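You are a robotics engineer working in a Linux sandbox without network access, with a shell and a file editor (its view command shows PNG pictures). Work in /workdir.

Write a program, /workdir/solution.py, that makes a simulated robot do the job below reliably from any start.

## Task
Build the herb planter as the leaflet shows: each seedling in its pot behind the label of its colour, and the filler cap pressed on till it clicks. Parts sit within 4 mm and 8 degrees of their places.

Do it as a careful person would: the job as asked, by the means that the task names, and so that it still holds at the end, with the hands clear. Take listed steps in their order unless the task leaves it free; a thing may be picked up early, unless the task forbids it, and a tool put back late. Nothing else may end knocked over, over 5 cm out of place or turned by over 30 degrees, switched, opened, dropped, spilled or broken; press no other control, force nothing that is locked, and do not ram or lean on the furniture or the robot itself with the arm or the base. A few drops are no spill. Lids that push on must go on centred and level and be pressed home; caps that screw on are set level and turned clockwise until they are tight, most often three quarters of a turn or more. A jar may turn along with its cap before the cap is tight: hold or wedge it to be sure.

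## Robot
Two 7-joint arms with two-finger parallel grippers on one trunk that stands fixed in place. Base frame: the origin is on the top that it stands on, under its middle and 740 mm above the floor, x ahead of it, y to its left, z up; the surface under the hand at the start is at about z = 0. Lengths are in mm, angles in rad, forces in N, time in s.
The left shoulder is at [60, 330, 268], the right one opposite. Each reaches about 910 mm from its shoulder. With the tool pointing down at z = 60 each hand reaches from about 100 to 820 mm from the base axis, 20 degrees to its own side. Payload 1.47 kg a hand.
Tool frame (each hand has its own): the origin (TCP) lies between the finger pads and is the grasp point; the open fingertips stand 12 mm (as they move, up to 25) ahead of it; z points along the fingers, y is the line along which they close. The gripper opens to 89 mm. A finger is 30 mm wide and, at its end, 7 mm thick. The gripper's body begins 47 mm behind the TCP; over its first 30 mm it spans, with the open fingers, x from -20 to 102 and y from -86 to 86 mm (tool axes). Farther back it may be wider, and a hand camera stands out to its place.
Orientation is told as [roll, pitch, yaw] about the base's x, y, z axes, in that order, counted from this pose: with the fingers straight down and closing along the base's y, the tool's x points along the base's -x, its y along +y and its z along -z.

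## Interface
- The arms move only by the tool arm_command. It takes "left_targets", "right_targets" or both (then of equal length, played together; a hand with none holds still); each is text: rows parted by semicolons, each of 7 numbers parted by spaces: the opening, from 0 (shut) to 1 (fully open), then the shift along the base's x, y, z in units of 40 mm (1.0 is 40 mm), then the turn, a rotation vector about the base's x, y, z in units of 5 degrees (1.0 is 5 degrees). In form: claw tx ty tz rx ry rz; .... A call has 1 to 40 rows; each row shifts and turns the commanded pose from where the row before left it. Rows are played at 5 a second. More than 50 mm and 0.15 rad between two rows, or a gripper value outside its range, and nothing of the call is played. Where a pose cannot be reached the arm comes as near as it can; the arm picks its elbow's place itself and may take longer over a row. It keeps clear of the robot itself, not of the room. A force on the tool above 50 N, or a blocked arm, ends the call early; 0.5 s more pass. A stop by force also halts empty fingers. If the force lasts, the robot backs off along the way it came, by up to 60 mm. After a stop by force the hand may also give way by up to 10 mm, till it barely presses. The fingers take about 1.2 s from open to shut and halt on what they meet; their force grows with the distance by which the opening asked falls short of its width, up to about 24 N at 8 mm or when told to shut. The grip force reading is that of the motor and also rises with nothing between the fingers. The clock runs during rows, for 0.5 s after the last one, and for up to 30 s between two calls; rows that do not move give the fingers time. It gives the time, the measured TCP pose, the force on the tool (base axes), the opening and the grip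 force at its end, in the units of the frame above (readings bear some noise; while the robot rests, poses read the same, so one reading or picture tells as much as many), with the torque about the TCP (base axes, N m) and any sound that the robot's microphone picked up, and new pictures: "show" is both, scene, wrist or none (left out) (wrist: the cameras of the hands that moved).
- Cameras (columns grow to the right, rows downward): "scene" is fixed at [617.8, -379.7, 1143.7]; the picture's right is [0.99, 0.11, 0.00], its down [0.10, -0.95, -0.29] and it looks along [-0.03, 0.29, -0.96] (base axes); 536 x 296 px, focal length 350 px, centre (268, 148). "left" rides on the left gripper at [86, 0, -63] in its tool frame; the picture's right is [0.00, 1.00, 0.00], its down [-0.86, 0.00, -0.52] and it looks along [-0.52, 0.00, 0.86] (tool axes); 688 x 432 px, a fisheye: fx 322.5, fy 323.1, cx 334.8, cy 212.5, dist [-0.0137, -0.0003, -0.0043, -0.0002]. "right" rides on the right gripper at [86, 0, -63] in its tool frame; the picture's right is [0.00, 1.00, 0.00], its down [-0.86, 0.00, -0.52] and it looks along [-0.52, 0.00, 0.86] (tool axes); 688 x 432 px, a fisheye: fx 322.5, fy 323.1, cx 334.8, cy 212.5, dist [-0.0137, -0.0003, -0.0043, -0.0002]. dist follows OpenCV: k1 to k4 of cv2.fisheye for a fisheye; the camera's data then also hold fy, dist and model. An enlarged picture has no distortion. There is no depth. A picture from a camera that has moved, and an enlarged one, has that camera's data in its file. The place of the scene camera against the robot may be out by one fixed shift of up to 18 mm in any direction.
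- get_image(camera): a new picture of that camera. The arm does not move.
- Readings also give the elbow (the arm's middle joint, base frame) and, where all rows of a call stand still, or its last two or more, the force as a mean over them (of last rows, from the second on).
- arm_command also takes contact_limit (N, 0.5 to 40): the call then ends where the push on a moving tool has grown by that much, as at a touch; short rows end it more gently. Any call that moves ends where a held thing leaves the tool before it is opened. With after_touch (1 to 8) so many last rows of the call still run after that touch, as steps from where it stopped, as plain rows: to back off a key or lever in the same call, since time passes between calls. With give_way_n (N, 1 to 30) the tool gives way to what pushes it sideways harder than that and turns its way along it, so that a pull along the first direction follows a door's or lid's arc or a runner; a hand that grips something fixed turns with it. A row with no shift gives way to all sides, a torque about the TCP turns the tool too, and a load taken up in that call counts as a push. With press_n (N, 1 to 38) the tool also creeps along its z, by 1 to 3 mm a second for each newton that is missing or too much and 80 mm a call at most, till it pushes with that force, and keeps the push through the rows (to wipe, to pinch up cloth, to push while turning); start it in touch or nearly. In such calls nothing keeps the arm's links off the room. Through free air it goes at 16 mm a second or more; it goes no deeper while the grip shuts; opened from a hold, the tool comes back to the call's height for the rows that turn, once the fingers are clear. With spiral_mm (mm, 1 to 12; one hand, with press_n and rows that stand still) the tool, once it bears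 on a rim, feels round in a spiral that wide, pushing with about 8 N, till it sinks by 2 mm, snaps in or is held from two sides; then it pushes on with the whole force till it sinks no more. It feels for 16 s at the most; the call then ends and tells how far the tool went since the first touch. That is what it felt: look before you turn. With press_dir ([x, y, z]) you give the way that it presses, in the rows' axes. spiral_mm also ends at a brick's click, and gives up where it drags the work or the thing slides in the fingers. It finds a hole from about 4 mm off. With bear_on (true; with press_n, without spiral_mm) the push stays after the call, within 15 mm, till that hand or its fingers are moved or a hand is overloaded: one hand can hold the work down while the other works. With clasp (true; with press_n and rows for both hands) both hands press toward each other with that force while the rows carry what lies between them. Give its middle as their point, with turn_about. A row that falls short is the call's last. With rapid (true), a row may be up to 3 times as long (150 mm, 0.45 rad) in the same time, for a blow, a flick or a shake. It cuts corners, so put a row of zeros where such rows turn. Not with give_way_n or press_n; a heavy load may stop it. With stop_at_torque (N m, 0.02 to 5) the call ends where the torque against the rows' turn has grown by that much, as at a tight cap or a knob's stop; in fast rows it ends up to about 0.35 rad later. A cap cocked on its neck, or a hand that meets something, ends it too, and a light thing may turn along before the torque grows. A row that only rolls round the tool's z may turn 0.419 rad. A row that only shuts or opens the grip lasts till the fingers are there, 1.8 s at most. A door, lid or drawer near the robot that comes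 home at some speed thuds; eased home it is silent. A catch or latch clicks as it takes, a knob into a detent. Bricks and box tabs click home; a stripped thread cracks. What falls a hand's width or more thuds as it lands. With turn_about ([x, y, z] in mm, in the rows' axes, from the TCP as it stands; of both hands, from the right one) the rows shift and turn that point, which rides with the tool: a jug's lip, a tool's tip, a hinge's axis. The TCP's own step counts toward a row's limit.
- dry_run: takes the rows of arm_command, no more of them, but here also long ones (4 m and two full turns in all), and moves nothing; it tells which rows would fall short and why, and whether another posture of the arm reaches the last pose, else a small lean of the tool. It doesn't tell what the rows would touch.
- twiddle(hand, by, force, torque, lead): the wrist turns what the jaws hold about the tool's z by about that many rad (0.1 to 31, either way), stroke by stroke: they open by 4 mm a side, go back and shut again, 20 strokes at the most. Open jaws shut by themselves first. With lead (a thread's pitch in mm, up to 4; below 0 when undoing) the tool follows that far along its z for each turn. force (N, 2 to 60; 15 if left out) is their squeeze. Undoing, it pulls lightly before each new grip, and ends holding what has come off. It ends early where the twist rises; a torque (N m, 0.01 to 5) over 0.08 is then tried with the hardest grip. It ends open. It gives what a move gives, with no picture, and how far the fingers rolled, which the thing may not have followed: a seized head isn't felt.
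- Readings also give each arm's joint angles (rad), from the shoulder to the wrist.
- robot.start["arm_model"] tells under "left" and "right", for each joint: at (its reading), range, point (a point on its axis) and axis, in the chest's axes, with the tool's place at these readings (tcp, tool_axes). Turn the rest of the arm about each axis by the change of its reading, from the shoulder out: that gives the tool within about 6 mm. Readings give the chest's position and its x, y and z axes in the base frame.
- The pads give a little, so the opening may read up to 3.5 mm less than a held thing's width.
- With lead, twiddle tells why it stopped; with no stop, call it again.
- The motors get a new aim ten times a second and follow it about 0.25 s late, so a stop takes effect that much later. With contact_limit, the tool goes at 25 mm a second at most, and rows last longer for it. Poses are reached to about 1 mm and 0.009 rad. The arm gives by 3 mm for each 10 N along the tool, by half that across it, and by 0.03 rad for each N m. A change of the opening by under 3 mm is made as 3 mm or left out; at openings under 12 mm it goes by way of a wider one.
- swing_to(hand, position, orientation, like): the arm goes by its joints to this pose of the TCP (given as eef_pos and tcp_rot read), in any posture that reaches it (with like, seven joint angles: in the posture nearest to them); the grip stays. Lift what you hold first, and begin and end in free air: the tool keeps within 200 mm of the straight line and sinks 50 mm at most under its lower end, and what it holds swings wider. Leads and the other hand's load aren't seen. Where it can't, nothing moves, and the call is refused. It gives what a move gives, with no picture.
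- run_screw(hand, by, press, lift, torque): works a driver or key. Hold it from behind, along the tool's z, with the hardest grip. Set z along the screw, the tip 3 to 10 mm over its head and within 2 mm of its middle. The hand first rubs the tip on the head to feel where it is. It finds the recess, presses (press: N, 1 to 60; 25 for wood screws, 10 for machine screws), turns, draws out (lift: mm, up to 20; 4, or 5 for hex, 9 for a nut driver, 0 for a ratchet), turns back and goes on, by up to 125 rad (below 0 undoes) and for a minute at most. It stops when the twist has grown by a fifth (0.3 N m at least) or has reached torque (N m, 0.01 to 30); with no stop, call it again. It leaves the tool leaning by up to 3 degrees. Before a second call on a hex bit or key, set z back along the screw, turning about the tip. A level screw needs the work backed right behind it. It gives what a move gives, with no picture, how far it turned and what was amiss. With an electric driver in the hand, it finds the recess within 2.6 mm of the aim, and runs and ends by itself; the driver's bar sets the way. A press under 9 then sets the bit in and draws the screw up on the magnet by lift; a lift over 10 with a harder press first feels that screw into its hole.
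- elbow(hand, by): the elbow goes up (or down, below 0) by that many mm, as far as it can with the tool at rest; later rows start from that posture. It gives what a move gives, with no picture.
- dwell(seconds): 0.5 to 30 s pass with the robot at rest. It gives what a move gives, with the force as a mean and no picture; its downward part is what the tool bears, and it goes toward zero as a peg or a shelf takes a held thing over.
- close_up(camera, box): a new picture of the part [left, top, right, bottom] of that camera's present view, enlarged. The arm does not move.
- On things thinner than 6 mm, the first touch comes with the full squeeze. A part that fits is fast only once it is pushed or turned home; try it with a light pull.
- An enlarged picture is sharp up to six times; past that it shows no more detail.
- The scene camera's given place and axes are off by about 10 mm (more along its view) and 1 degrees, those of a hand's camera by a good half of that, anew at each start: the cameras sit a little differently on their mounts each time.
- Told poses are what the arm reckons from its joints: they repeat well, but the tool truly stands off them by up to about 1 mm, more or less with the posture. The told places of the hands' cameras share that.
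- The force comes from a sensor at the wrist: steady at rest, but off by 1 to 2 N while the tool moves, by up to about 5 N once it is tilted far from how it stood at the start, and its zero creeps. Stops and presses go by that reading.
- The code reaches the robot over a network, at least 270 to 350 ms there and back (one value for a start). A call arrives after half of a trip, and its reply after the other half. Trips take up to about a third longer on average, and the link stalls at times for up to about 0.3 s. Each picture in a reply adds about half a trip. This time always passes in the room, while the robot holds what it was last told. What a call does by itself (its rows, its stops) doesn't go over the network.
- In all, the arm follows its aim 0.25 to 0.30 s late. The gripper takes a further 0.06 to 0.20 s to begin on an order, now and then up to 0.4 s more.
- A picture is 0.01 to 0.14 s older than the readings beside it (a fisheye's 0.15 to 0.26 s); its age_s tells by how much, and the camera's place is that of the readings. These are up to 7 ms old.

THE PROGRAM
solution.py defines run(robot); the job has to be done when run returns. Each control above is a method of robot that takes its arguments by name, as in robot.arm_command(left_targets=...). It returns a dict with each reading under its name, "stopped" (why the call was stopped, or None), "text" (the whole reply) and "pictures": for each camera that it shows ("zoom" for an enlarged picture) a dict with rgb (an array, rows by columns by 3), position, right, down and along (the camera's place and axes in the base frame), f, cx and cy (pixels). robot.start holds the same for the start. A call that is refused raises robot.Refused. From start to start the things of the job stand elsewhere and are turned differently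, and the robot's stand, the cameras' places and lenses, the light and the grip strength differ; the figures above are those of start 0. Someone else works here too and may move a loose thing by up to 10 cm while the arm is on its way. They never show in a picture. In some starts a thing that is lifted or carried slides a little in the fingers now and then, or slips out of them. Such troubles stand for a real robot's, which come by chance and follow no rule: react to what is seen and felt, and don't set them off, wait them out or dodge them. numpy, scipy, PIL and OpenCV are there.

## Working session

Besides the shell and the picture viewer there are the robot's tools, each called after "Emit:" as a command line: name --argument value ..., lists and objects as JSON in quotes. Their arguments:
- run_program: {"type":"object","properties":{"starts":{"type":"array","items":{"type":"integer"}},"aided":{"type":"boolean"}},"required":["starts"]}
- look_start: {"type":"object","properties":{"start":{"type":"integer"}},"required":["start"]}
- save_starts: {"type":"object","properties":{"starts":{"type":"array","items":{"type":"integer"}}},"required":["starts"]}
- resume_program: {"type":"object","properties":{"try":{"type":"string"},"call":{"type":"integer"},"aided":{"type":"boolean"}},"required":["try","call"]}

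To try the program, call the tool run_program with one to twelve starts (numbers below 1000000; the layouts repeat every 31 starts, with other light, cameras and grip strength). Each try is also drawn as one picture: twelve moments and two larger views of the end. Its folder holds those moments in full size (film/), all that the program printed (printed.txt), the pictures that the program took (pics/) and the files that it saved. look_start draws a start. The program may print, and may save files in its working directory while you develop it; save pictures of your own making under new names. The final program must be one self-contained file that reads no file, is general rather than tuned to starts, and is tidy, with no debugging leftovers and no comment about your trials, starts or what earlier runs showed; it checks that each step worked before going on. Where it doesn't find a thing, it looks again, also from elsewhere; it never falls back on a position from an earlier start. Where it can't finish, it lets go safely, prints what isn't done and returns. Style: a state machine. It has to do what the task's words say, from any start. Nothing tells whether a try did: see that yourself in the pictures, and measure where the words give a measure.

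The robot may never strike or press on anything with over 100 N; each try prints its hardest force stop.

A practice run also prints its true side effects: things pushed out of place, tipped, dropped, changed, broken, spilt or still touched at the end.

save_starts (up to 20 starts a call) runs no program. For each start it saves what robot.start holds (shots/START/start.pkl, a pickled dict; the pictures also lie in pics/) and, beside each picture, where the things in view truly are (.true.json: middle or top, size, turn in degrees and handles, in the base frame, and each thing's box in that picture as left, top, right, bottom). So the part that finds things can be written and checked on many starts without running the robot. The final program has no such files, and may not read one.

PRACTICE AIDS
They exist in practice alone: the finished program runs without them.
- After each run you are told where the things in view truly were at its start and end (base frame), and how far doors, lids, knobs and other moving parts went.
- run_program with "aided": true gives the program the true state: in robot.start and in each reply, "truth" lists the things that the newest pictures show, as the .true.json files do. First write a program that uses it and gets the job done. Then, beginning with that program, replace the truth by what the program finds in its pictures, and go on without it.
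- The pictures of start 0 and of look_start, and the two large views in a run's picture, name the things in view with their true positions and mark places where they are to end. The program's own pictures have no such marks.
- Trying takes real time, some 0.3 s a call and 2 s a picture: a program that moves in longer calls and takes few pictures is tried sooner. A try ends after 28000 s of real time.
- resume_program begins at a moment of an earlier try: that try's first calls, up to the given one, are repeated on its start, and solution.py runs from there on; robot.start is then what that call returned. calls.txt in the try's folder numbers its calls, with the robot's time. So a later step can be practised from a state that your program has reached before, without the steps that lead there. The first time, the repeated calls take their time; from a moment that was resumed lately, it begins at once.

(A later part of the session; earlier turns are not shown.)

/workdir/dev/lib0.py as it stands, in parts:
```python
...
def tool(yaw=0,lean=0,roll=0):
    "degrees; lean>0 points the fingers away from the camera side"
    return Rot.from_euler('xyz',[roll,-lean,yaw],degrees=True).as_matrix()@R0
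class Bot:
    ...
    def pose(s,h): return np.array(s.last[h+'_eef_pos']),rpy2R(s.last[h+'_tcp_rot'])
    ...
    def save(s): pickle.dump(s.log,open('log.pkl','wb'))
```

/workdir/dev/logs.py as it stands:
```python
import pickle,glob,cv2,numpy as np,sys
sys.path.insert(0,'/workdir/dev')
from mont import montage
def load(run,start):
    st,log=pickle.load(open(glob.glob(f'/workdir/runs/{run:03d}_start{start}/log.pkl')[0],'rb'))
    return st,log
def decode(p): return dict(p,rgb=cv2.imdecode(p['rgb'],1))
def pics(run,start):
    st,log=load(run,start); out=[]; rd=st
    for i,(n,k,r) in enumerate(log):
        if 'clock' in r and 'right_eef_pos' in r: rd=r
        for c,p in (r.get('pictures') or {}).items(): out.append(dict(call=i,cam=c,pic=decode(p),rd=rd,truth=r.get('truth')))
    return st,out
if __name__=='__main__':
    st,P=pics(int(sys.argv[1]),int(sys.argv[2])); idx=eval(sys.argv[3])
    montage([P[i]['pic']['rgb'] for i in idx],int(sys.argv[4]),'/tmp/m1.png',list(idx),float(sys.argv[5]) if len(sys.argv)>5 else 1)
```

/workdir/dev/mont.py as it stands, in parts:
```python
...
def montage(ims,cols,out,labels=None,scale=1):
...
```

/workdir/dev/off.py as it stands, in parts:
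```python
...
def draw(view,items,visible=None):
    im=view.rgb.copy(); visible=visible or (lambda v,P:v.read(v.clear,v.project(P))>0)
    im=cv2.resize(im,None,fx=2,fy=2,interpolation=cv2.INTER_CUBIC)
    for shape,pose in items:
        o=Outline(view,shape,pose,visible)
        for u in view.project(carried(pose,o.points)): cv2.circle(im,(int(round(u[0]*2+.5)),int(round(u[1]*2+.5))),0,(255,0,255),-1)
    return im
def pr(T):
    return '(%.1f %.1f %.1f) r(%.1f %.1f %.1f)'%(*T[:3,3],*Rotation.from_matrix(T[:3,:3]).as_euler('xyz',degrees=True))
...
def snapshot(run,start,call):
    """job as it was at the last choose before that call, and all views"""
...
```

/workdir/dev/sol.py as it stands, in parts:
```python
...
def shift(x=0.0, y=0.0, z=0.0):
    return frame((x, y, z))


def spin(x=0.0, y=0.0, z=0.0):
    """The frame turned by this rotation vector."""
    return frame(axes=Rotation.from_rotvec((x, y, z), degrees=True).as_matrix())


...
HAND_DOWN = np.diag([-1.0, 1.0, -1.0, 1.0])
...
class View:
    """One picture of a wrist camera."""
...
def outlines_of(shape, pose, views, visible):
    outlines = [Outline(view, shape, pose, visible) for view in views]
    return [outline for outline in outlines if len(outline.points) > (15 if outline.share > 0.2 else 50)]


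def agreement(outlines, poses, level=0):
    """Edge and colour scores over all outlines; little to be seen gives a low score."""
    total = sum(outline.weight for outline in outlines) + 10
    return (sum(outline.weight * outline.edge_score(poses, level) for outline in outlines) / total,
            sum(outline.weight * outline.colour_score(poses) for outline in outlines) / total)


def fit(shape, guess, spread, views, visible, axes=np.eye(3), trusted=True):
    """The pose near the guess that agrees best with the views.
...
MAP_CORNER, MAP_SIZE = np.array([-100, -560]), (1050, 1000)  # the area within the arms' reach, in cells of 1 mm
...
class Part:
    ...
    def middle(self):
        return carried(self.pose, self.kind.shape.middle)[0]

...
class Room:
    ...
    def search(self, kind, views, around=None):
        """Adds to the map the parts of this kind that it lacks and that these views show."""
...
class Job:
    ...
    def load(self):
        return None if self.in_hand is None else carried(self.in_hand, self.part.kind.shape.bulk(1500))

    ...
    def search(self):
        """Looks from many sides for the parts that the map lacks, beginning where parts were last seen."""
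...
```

View /tmp/m1.png

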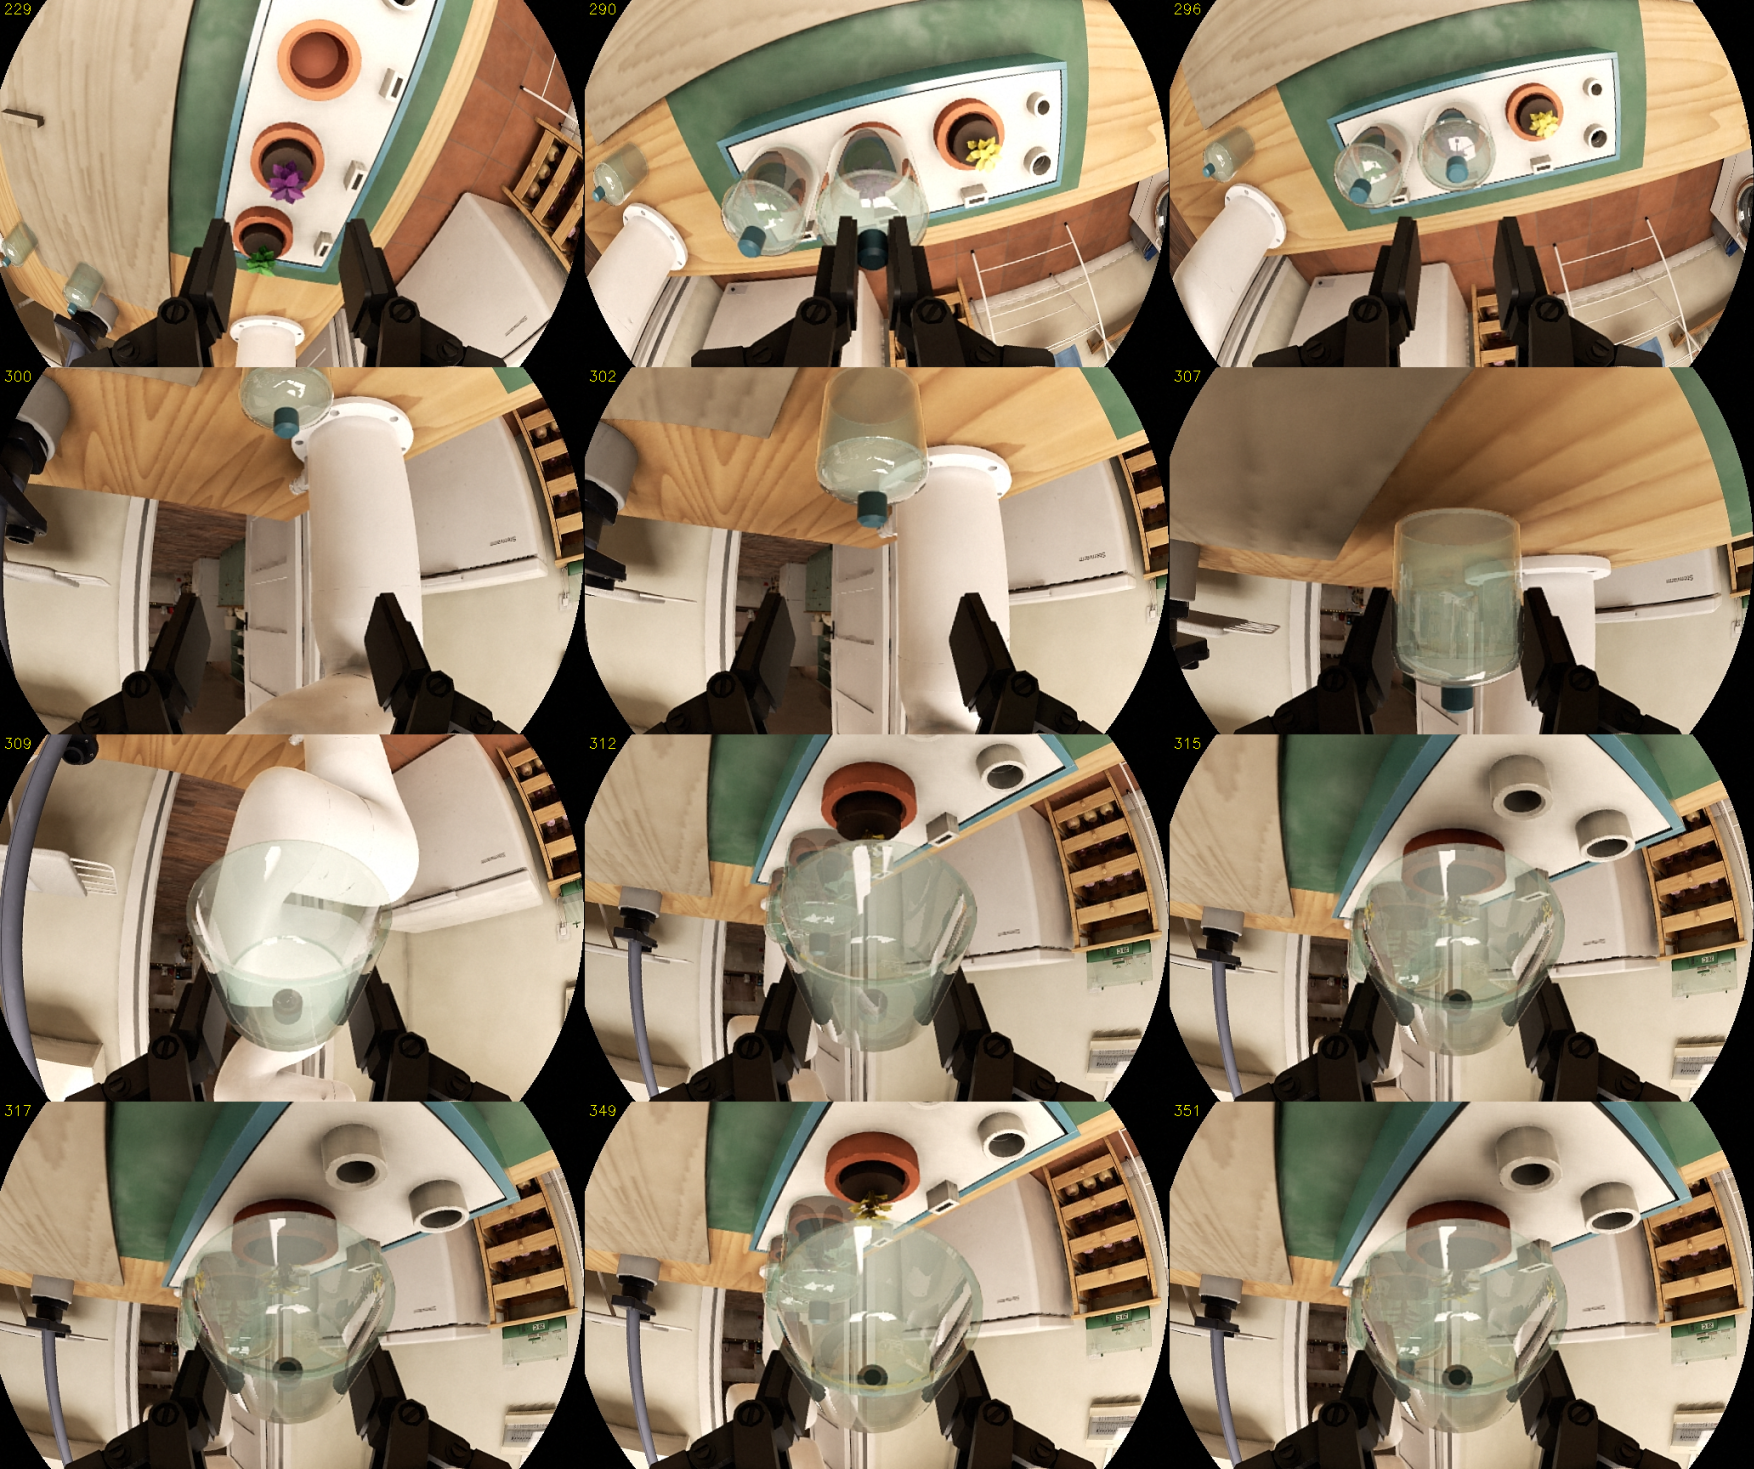

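```bash
cd /workdir/dev; echo "MOST_TRIES = 3" > /tmp/x1.py; cat mk.sh; ./mk.sh dev /tmp/x1.py; tail -3 ../solution.py | cut -c1-100
```

```text
#!/bin/bash
cd /workdir/dev; cat src/*.py > sol.py
if [ "$1" = dev ]; then cat sol.py $2 harness.py > ../solution.py; fi
if [ "$1" = final ]; then grep -v '^ *note(' sol.py > ../solution.py; fi
printf '\nnote = lambda *a: None\ntruth_of = lambda p: ""\ntruth_in_hand = lambda *a: ""\npr = lambda T: ""\n' >> sol.py
    P = view.tool @ job.in_hand; mid = carried(P, [job.part.kind.shape.size * (0, 0, 0.5)])[0]
    t = min(T, key=lambda t: norm(mid - t['centre'])); return 'TRUE-est %s tilt %s/%.0f' % (((t['cen
Arm.force = property(lambda s: np.array(s.reading[s.side + '_contact_force']))
```

Emit:
run_program --starts '[42]' --aided true

```text
start 42: the program ran to its end; ended at 862 s after 432 calls; force stops 0; side effects: none; picture: runs/030_start42/film.png
truly, at the start (base frame, mm): glazed trough middle [430.0, -96.0, 35.0], turned 0.0 degrees; planter deck middle [430.0, 41.0, 32.0], turned 0.0 degrees; clay herb pot middle [225.0, 71.0, 30.0], turned 0.0 degrees; sweet basil seedling middle [620.0, -24.0, 44.0], turned 0.0 degrees; sweet basil label middle [692.0, -119.0, 31.0], turned 0.0 degrees; herb cloche middle [147.0, 118.0, 50.0], turned -30.0 degrees; clay herb pot middle [225.0, -24.0, 30.0], turned 0.0 degrees; red perilla seedling middle [620.0, -119.0, 44.0], turned 0.0 degrees; red perilla label middle [692.0, 71.0, 31.0], turned 0.0 degrees; herb cloche middle [115.0, -24.0, 50.0], turned 0.0 degrees; clay herb pot middle [225.0, -119.0, 30.0], turned 0.0 degrees; golden marjoram seedling middle [620.0, 71.0, 44.0], turned 0.0 degrees; golden marjoram label middle [692.0, -24.0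, 31.0], turned 0.0 degrees; herb cloche middle [118.0, -216.0, 40.0], turned -52.0 degrees; water gauge middle [765.0, 26.0, 48.0], turned 0.0 degrees; filler cap middle [765.0, -74.0, 20.0], turned 0.0 degrees
truly, at the end (base frame, mm): glazed trough middle [433.0, -280.0, 25.0], turned 0.0 degrees; planter deck middle [434.0, -280.0, 52.0], turned 0.0 degrees; clay herb pot middle [340.0, -266.0, 42.0], turned 0.0 degrees; sweet basil seedling middle [341.0, -266.0, 60.0], turned 0.0 degrees; sweet basil label middle [339.0, -318.0, 69.0], turned 0.0 degrees; herb cloche middle [340.0, -266.0, 88.0], turned -30.0 degrees; clay herb pot middle [410.0, -266.0, 42.0], turned 0.0 degrees; red perilla seedling middle [411.0, -266.0, 60.0], turned 1.0 degrees; red perilla label middle [409.0, -318.0, 69.0], turned 0.0 degrees; herb cloche middle [411.0, -267.0, 88.0], turned 0.0 degrees; clay herb pot middle [480.0, -267.0, 42.0], turned -2.0 degrees; golden marjoram seedling middle [479.0, -266.0, 60.0], turned 0.0 degrees; golden marjoram label middle [479.0, -318.0, 69.0], turned 0.0 degrees; herb cloche middle [480.0, -266.0, 88.0], turned -52.0 degrees; water gauge middle [537.0, -254.0, 58.0], turned 1.0 degrees; filler cap middle [538.0, -302.0, 62.0], turned -45.0 degrees
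The herb planter is built.
calls 432 clock 862.0 cpu 126 MB 576 limits [(-1, -1), (-1, -1), (-1, -1)]
```

```bash
cd /workdir/dev; grep -n -A32 "cloche \[ 1[12][0-9]. -21" /workdir/runs/030_start42/trace.txt | grep -v "> " | tail -32 | cut -c1-210; cat > t46.py <<'E'
from off import *
j,V=snapshot(30,42,250)
im=np.clip((j.room.fixed+50)/380*255,0,255).astype(np.uint8); im=cv2.cvtColor(im,cv2.COLOR_GRAY2RGB)
for p in j.room.parts: cv2.circle(im,tuple(int(c) for c in (p.middle[:2]-MAP_CORNER)[::-1]),12,(255,0,0),2)
from PIL import Image
Image.fromarray(im[::-1,::-1]).resize((600,630)).save('/tmp/m1.png')
E
python3 t46.py
```

```text
421:[285  571s p88] plan cloche [ 118. -215.   40.] cost 6.0 w 56 take (130.0 -208.4 44.0) r(-0.6 -45.1 -149.6) leave (491.1 -259.4 90.9) r(-0.2 -45.2 -149.6) 2
423-[287  578s p89] free (116.7 -215.8 2.3) r(-1.1 2.0 -0.0) 0.7 flat [(0, np.float64(0.7))]
424-[287  578s p89] look (117.2 -215.7 -0.3) r(-0.0 0.0 0.0) E0.67 C0.76 truth [118.0, -216.0, 40.0] yaw -52.0 tilt 0
425-[289  580s p90] free (114.5 -216.0 1.7) r(-1.5 4.0 -0.1) 0.58 flat [(-1, np.float64(0.55))]
426-[289  580s p90] look (117.2 -215.4 -0.7) r(0.0 0.1 0.0) E0.59 C0.49 truth [118.0, -216.0, 40.0] yaw -52.0 tilt 0
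427-[289  580s p90] free (118.7 -214.3 2.4) r(-0.8 1.8 -0.0) 0.61 flat [(-1, np.float64(0.6))]
428-[289  580s p90] both (117.0 -215.5 -0.8) r(0.0 0.1 0.0)
430-[291  588s p90] descend 82.7 left -1.0 F [ 1.3 -0.1 -2.9]  None
431-[292  589s p90] shut 55.6 23.0 F [ 1.6  0.  -2.9] off [ 0.42 -0.03 -0.93]
432-[293  589s p91] held (0.1 -0.1 0.4) r(-0.1 -0.0 0.0) E0.58 C0.74 TRUE-est [-0.1  0.9 -1. ] tilt 0/0
434-[295  596s p92] feel 55.6 22.5 
435-[295  596s p92] still E0.59 C0.80
436-[295  596s p92] in hand best E0.59 C0.80 (0.0 0.0 -0.0) r(-0.0 0.0 0.0) TRUE-est [ 0.2  0.8 -0.7] tilt 0/0 
439-[298  604s p93] feel 55.6 23.0 
440-[298  604s p93] still E0.45 C0.75
441-[298  604s p93] in hand best E0.45 C0.75 (-0.0 -0.0 -0.0) r(-0.0 0.0 -0.0) TRUE-est [-0.3  1.  -1.6] tilt 0/0 
442-[298  604s p93] planter (433.2 -280.1 40.9) r(-0.3 0.1 0.3) E0.78 C0.84
443-[298  604s p93] miss [ -1.19  -0.35 -39.89] askew 0.2
444-[300  607s p94] feel 55.6 22.6 
445-[300  607s p94] still E0.54 C0.71
446-[300  607s p94] in hand best E0.54 C0.71 (-0.0 -0.0 -0.0) r(0.0 -0.0 0.0) TRUE-est [-0.6  0.5 -1.4] tilt 0/0 
447-[300  607s p94] planter (433.1 -280.3 41.0) r(-0.2 0.0 0.4) E0.71 C0.61
448-[300  607s p94] miss [ 0.1  -0.24  0.4 ] askew 0.3
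450-[302  613s p94] descend 22.1 left 2.5 F [-0.2 -1.   2.7]  None
451-[302  613s p94] insert (0, 0) early 0.0 short 0.0
```

View /tmp/m1.png

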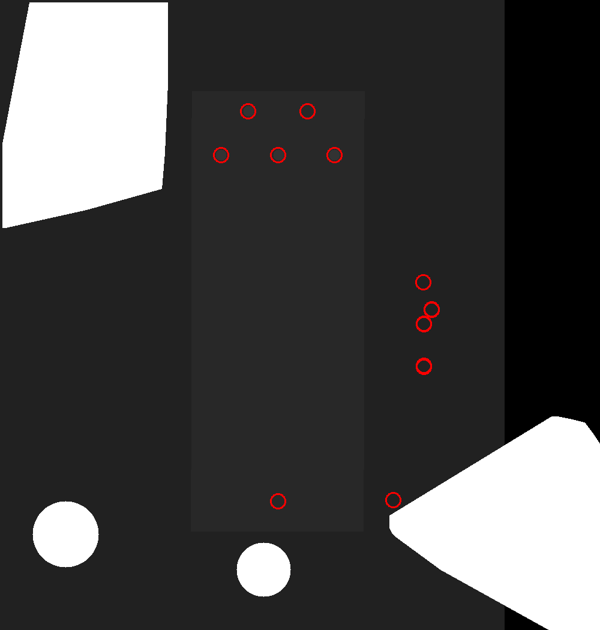

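```bash
cd /workdir/dev; cat > t47.py <<'E'
import re,glob,collections,numpy as np
S=collections.defaultdict(list)
for f in sorted(glob.glob('/workdir/runs/0[23][0-9]_start*/trace.txt')):
    if f.split('/')[3][:3]<'021': continue
    kind=None; state=None; w=None
    for l in open(f):
        m=re.search(r'\] (plan|detour) (.*?) \[.* w (\S+) take',l)
        if m: kind=m[2].split()[-1]; w=m[3]
        m=re.search(r'\] > (\w+)',l)
        if m: state=m[1]
        m=re.search(r'\] held .* E(\S+) C(\S+)',l)
        if m: held=float(m[1])
        m=re.search(r'in hand best E(\S+) C(\S+)',l)
        if m and state=='align': S[kind,w].append((float(m[1]),float(m[2]),held,f.split('/')[3],l[:18]))
for k,v in sorted(S.items()):
    e=np.array([x[0] for x in v]); print(k,len(v),np.percentile(e,(0,2,10,50)).round(2),[(x[0],x[1],x[2],x[3],x[4]) for x in sorted(v)[:3] if x[0]<0.36])
E
python3 t47.py
cat > t48.py <<'E'
from off import *
import json
from PIL import Image
j,V=snapshot(30,42,286)
k=j.kinds['cloche']
def view(i):
    f='/workdir/runs/029_start42/pics/%03d_right.json'%i
    p=json.load(open(f)); p['rgb']=np.array(Image.open(f[:-4]+'png').convert('RGB')); v=View(j.arm,p); v.opening=55.6; return v
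v=view(307); m=fit(k.shape,shift(117.5,-215.7,0),(1,1,1,.5,.5,.5),[v],beside_fingers); print(pr(m.pose),m.edges,m.colours)
shown=inv(v.tool)@m.pose; print(pr(shown))
ims=[]
for i in (309,312,315,317,349):
    v=view(i); e=v.tool@shown
    print(i,pr(v.tool@HAND_DOWN),'still',np.round(agreement(outlines_of(k.shape,e,[v],beside_fingers),e),2))
    t0=time.time(); R=[]
    for a in range(-90,91,15):
        g=v.tool@shift(z=10)@spin(y=a)@shift(z=-10)@shown
        m=fit(k.shape,g,(4,1,5,1,8,1),[v],beside_fingers,v.tool[:3,:3],trusted=False); R.append((m.score,a,m))
    print([(a,round(m.edges,2),round(m.colours,2)) for s,a,m in R],time.time()-t0)
    m=max(R,key=lambda r:r[0])[2]; print(pr(inv(v.tool)@m.pose@inv(shown)))
    ims.append(draw(v,[(k.shape,m.pose)])[100:,300:1100])
montage(ims[:4],2,'/tmp/m1.png',list(range(4)),0.7)
E
python3 t48.py
```

```text
('cap', '26') 26 [0.56 0.57 0.7  0.76] []
('cloche', '14') 72 [0.39 0.4  0.44 0.53] []
('cloche', '56') 14 [0.3  0.33 0.43 0.5 ] [(0.3, 0.53, 0.38, '026_start25', '[1034 2426s p335] ')]
('deck', '28') 38 [0.65 0.65 0.73 0.79] []
('gauge', '15') 45 [0.55 0.58 0.59 0.66] []
('label', '38') 78 [0.44 0.45 0.49 0.61] []
('pot', '49') 78 [0.6  0.62 0.66 0.7 ] []
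('seedling', '32') 82 [0.34 0.42 0.57 0.66] [(0.34, 0.38, 0.83, '028_start25', '[217  438s p71] in')]
('trough', '11') 27 [0.58 0.58 0.6  0.78] []
(117.0 -215.9 -0.4) r(-0.1 0.2 -0.0) 0.5412126632812209 0.7266005135108562
(27.1 0.0 46.3) r(-153.8 37.5 38.8)
309 (129.2 -209.1 395.3) r(-0.0 -45.0 -149.7) still [0.08 0.  ]
[(-90, np.float64(0.23), np.float64(0.0)), (-75, np.float64(0.37), np.float64(0.0)), (-60, np.float64(0.37), np.float64(0.0)), (-45, np.float64(0.32), np.float64(0.0)), (-30, np.float64(0.14), np.float64(0.0)), (-15, np.float64(0.18), np.float64(0.0)), (0, np.float64(0.16), np.float64(0.0)), (15, np.float64(0.26), np.float64(0.52)), (30, np.float64(0.41), np.float64(0.52)), (45, np.float64(0.42), np.float64(0.55)), (60, np.float64(0.77), np.float64(0.55)), (75, np.float64(0.77), np.float64(0.55)), (90, np.float64(0.41), np.float64(0.61))] 0.9262630939483643
(-1.7 -0.1 3.4) r(-0.0 60.7 -0.0)
312 (489.8 -259.8 158.2) r(-0.2 -45.1 -149.8) still [0.03 0.  ]
[(-90, np.float64(0.16), np.float64(0.0)), (-75, np.float64(0.24), np.float64(0.0)), (-60, np.float64(0.13), np.float64(0.0)), (-45, np.float64(0.06), np.float64(0.0)), (-30, np.float64(0.09), np.float64(0.0)), (-15, np.float64(0.11), np.float64(0.0)), (0, np.float64(0.14), np.float64(0.0)), (15, np.float64(0.15), np.float64(0.0)), (30, np.float64(0.35), np.float64(0.85)), (45, np.float64(0.57), np.float64(0.85)), (60, np.float64(0.57), np.float64(0.85)), (75, np.float64(0.57), np.float64(0.85)), (90, np.float64(0.4), np.float64(0.86))] 0.8233170509338379
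(-1.7 0.1 3.4) r(-0.1 60.6 -0.3)
315 (490.9 -258.9 122.2) r(0.0 -44.7 -149.9) still [-0.04  0.  ]
[(-90, np.float64(0.1), np.float64(0.21)), (-75, np.float64(0.31), np.float64(0.19)), (-60, np.float64(0.24), np.float64(0.12)), (-45, np.float64(0.16), np.float64(0.0)), (-30, np.float64(0.14), np.float64(0.0)), (-15, np.float64(0.22), np.float64(0.0)), (0, np.float64(0.18), np.float64(0.0)), (15, np.float64(0.19), np.float64(0.0)), (30, np.float64(0.19), np.float64(0.85)), (45, np.float64(0.46), np.float64(0.9)), (60, np.float64(0.69), np.float64(0.88)), (75, np.float64(0.69), np.float64(0.88)), (90, np.float64(0.46), np.float64(0.9))] 0.7412521839141846
(-3.3 0.1 2.6) r(-0.2 64.2 -0.3)
317 (488.8 -259.7 119.9) r(0.0 -44.8 -149.9) still [-0.01  0.  ]
[(-90, np.float64(0.14), np.float64(0.25)), (-75, np.float64(0.29), np.float64(0.24)), (-60, np.float64(0.17), np.float64(0.22)), (-45, np.float64(0.11), np.float64(0.0)), (-30, np.float64(0.11), np.float64(0.0)), (-15, np.float64(0.23), np.float64(0.0)), (0, np.float64(0.25), np.float64(0.0)), (15, np.float64(0.24), np.float64(0.0)), (30, np.float64(0.16), np.float64(0.88)), (45, np.float64(0.39), np.float64(0.91)), (60, np.float64(0.66), np.float64(0.89)), (75, np.float64(0.64), np.float64(0.89)), (90, np.float64(0.66), np.float64(0.89))] 0.9177484512329102
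(-3.5 0.1 2.3) r(-0.3 64.4 -0.6)
349 (487.3 -260.1 157.6) r(0.1 -45.1 -149.8) still [-0.01  0.  ]
[(-90, np.float64(0.26), np.float64(0.16)), (-75, np.float64(0.28), np.float64(0.06)), (-60, np.float64(0.23), np.float64(0.18)), (-45, np.float64(0.16), np.float64(0.0)), (-30, np.float64(0.17), np.float64(0.0)), (-15, np.float64(0.19), np.float64(0.0)), (0, np.float64(0.26), np.float64(0.0)), (15, np.float64(0.26), np.float64(0.0)), (30, np.float64(0.2), np.float64(0.85)), (45, np.float64(0.4), np.float64(0.85)), (60, np.float64(0.56), np.float64(0.82)), (75, np.float64(0.56), np.float64(0.83)), (90, np.float64(0.56), np.float64(0.83))] 0.8295681476593018
(-5.1 0.1 -1.0) r(-0.1 63.9 -0.2)
```

View /tmp/m1.png

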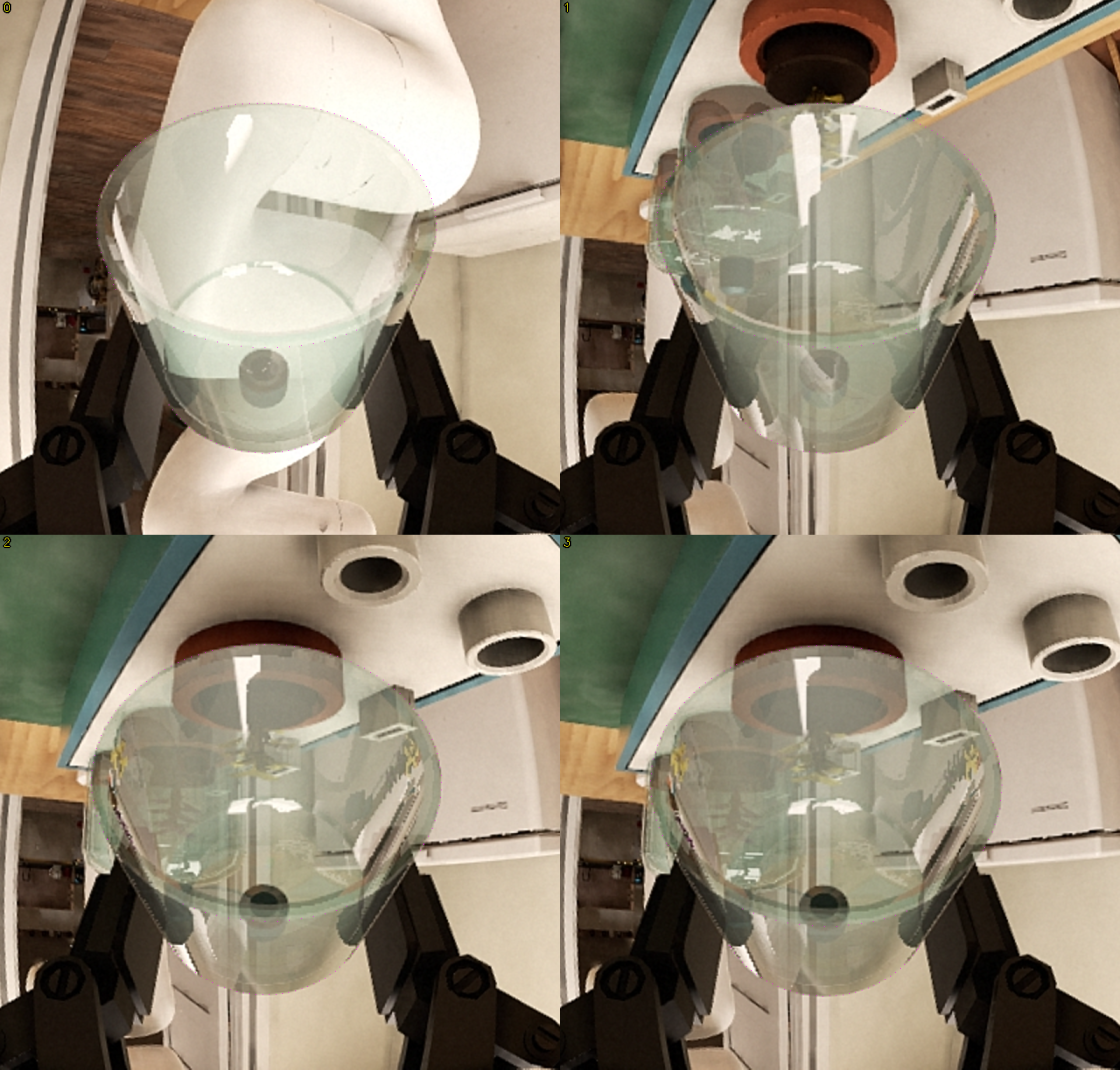

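```bash
cd /workdir/dev; cat > t49.py <<'E'
import re,glob,collections
C=collections.Counter(); 
for f in sorted(glob.glob('/workdir/runs/0[0-9][0-9]_start*/trace.txt')):
    if f.split('/')[3][:3]<'018': continue
    n=0; ins=0; kind=None
    for l in open(f):
        m=re.search(r'\] (plan|detour) (.*?) \[',l)
        if m: kind=m[2]
        if '> lift' in l: n=ins=0
        if '> carry' in l: n+=1
        if '> insert' in l: ins+=1
        if '> release' in l or '> let_go' in l:
            C[n,ins]+=1
            if n>2: print(f.split('/')[3],kind,n,ins,l[:30].strip())
print(sorted(C.items()))
E
python3 t49.py
```

```text
026_start21 gauge 16 2 [492  936s p150] > release
[((0, 0), 1), ((1, 0), 10), ((1, 1), 366), ((2, 2), 2), ((16, 2), 1)]
```

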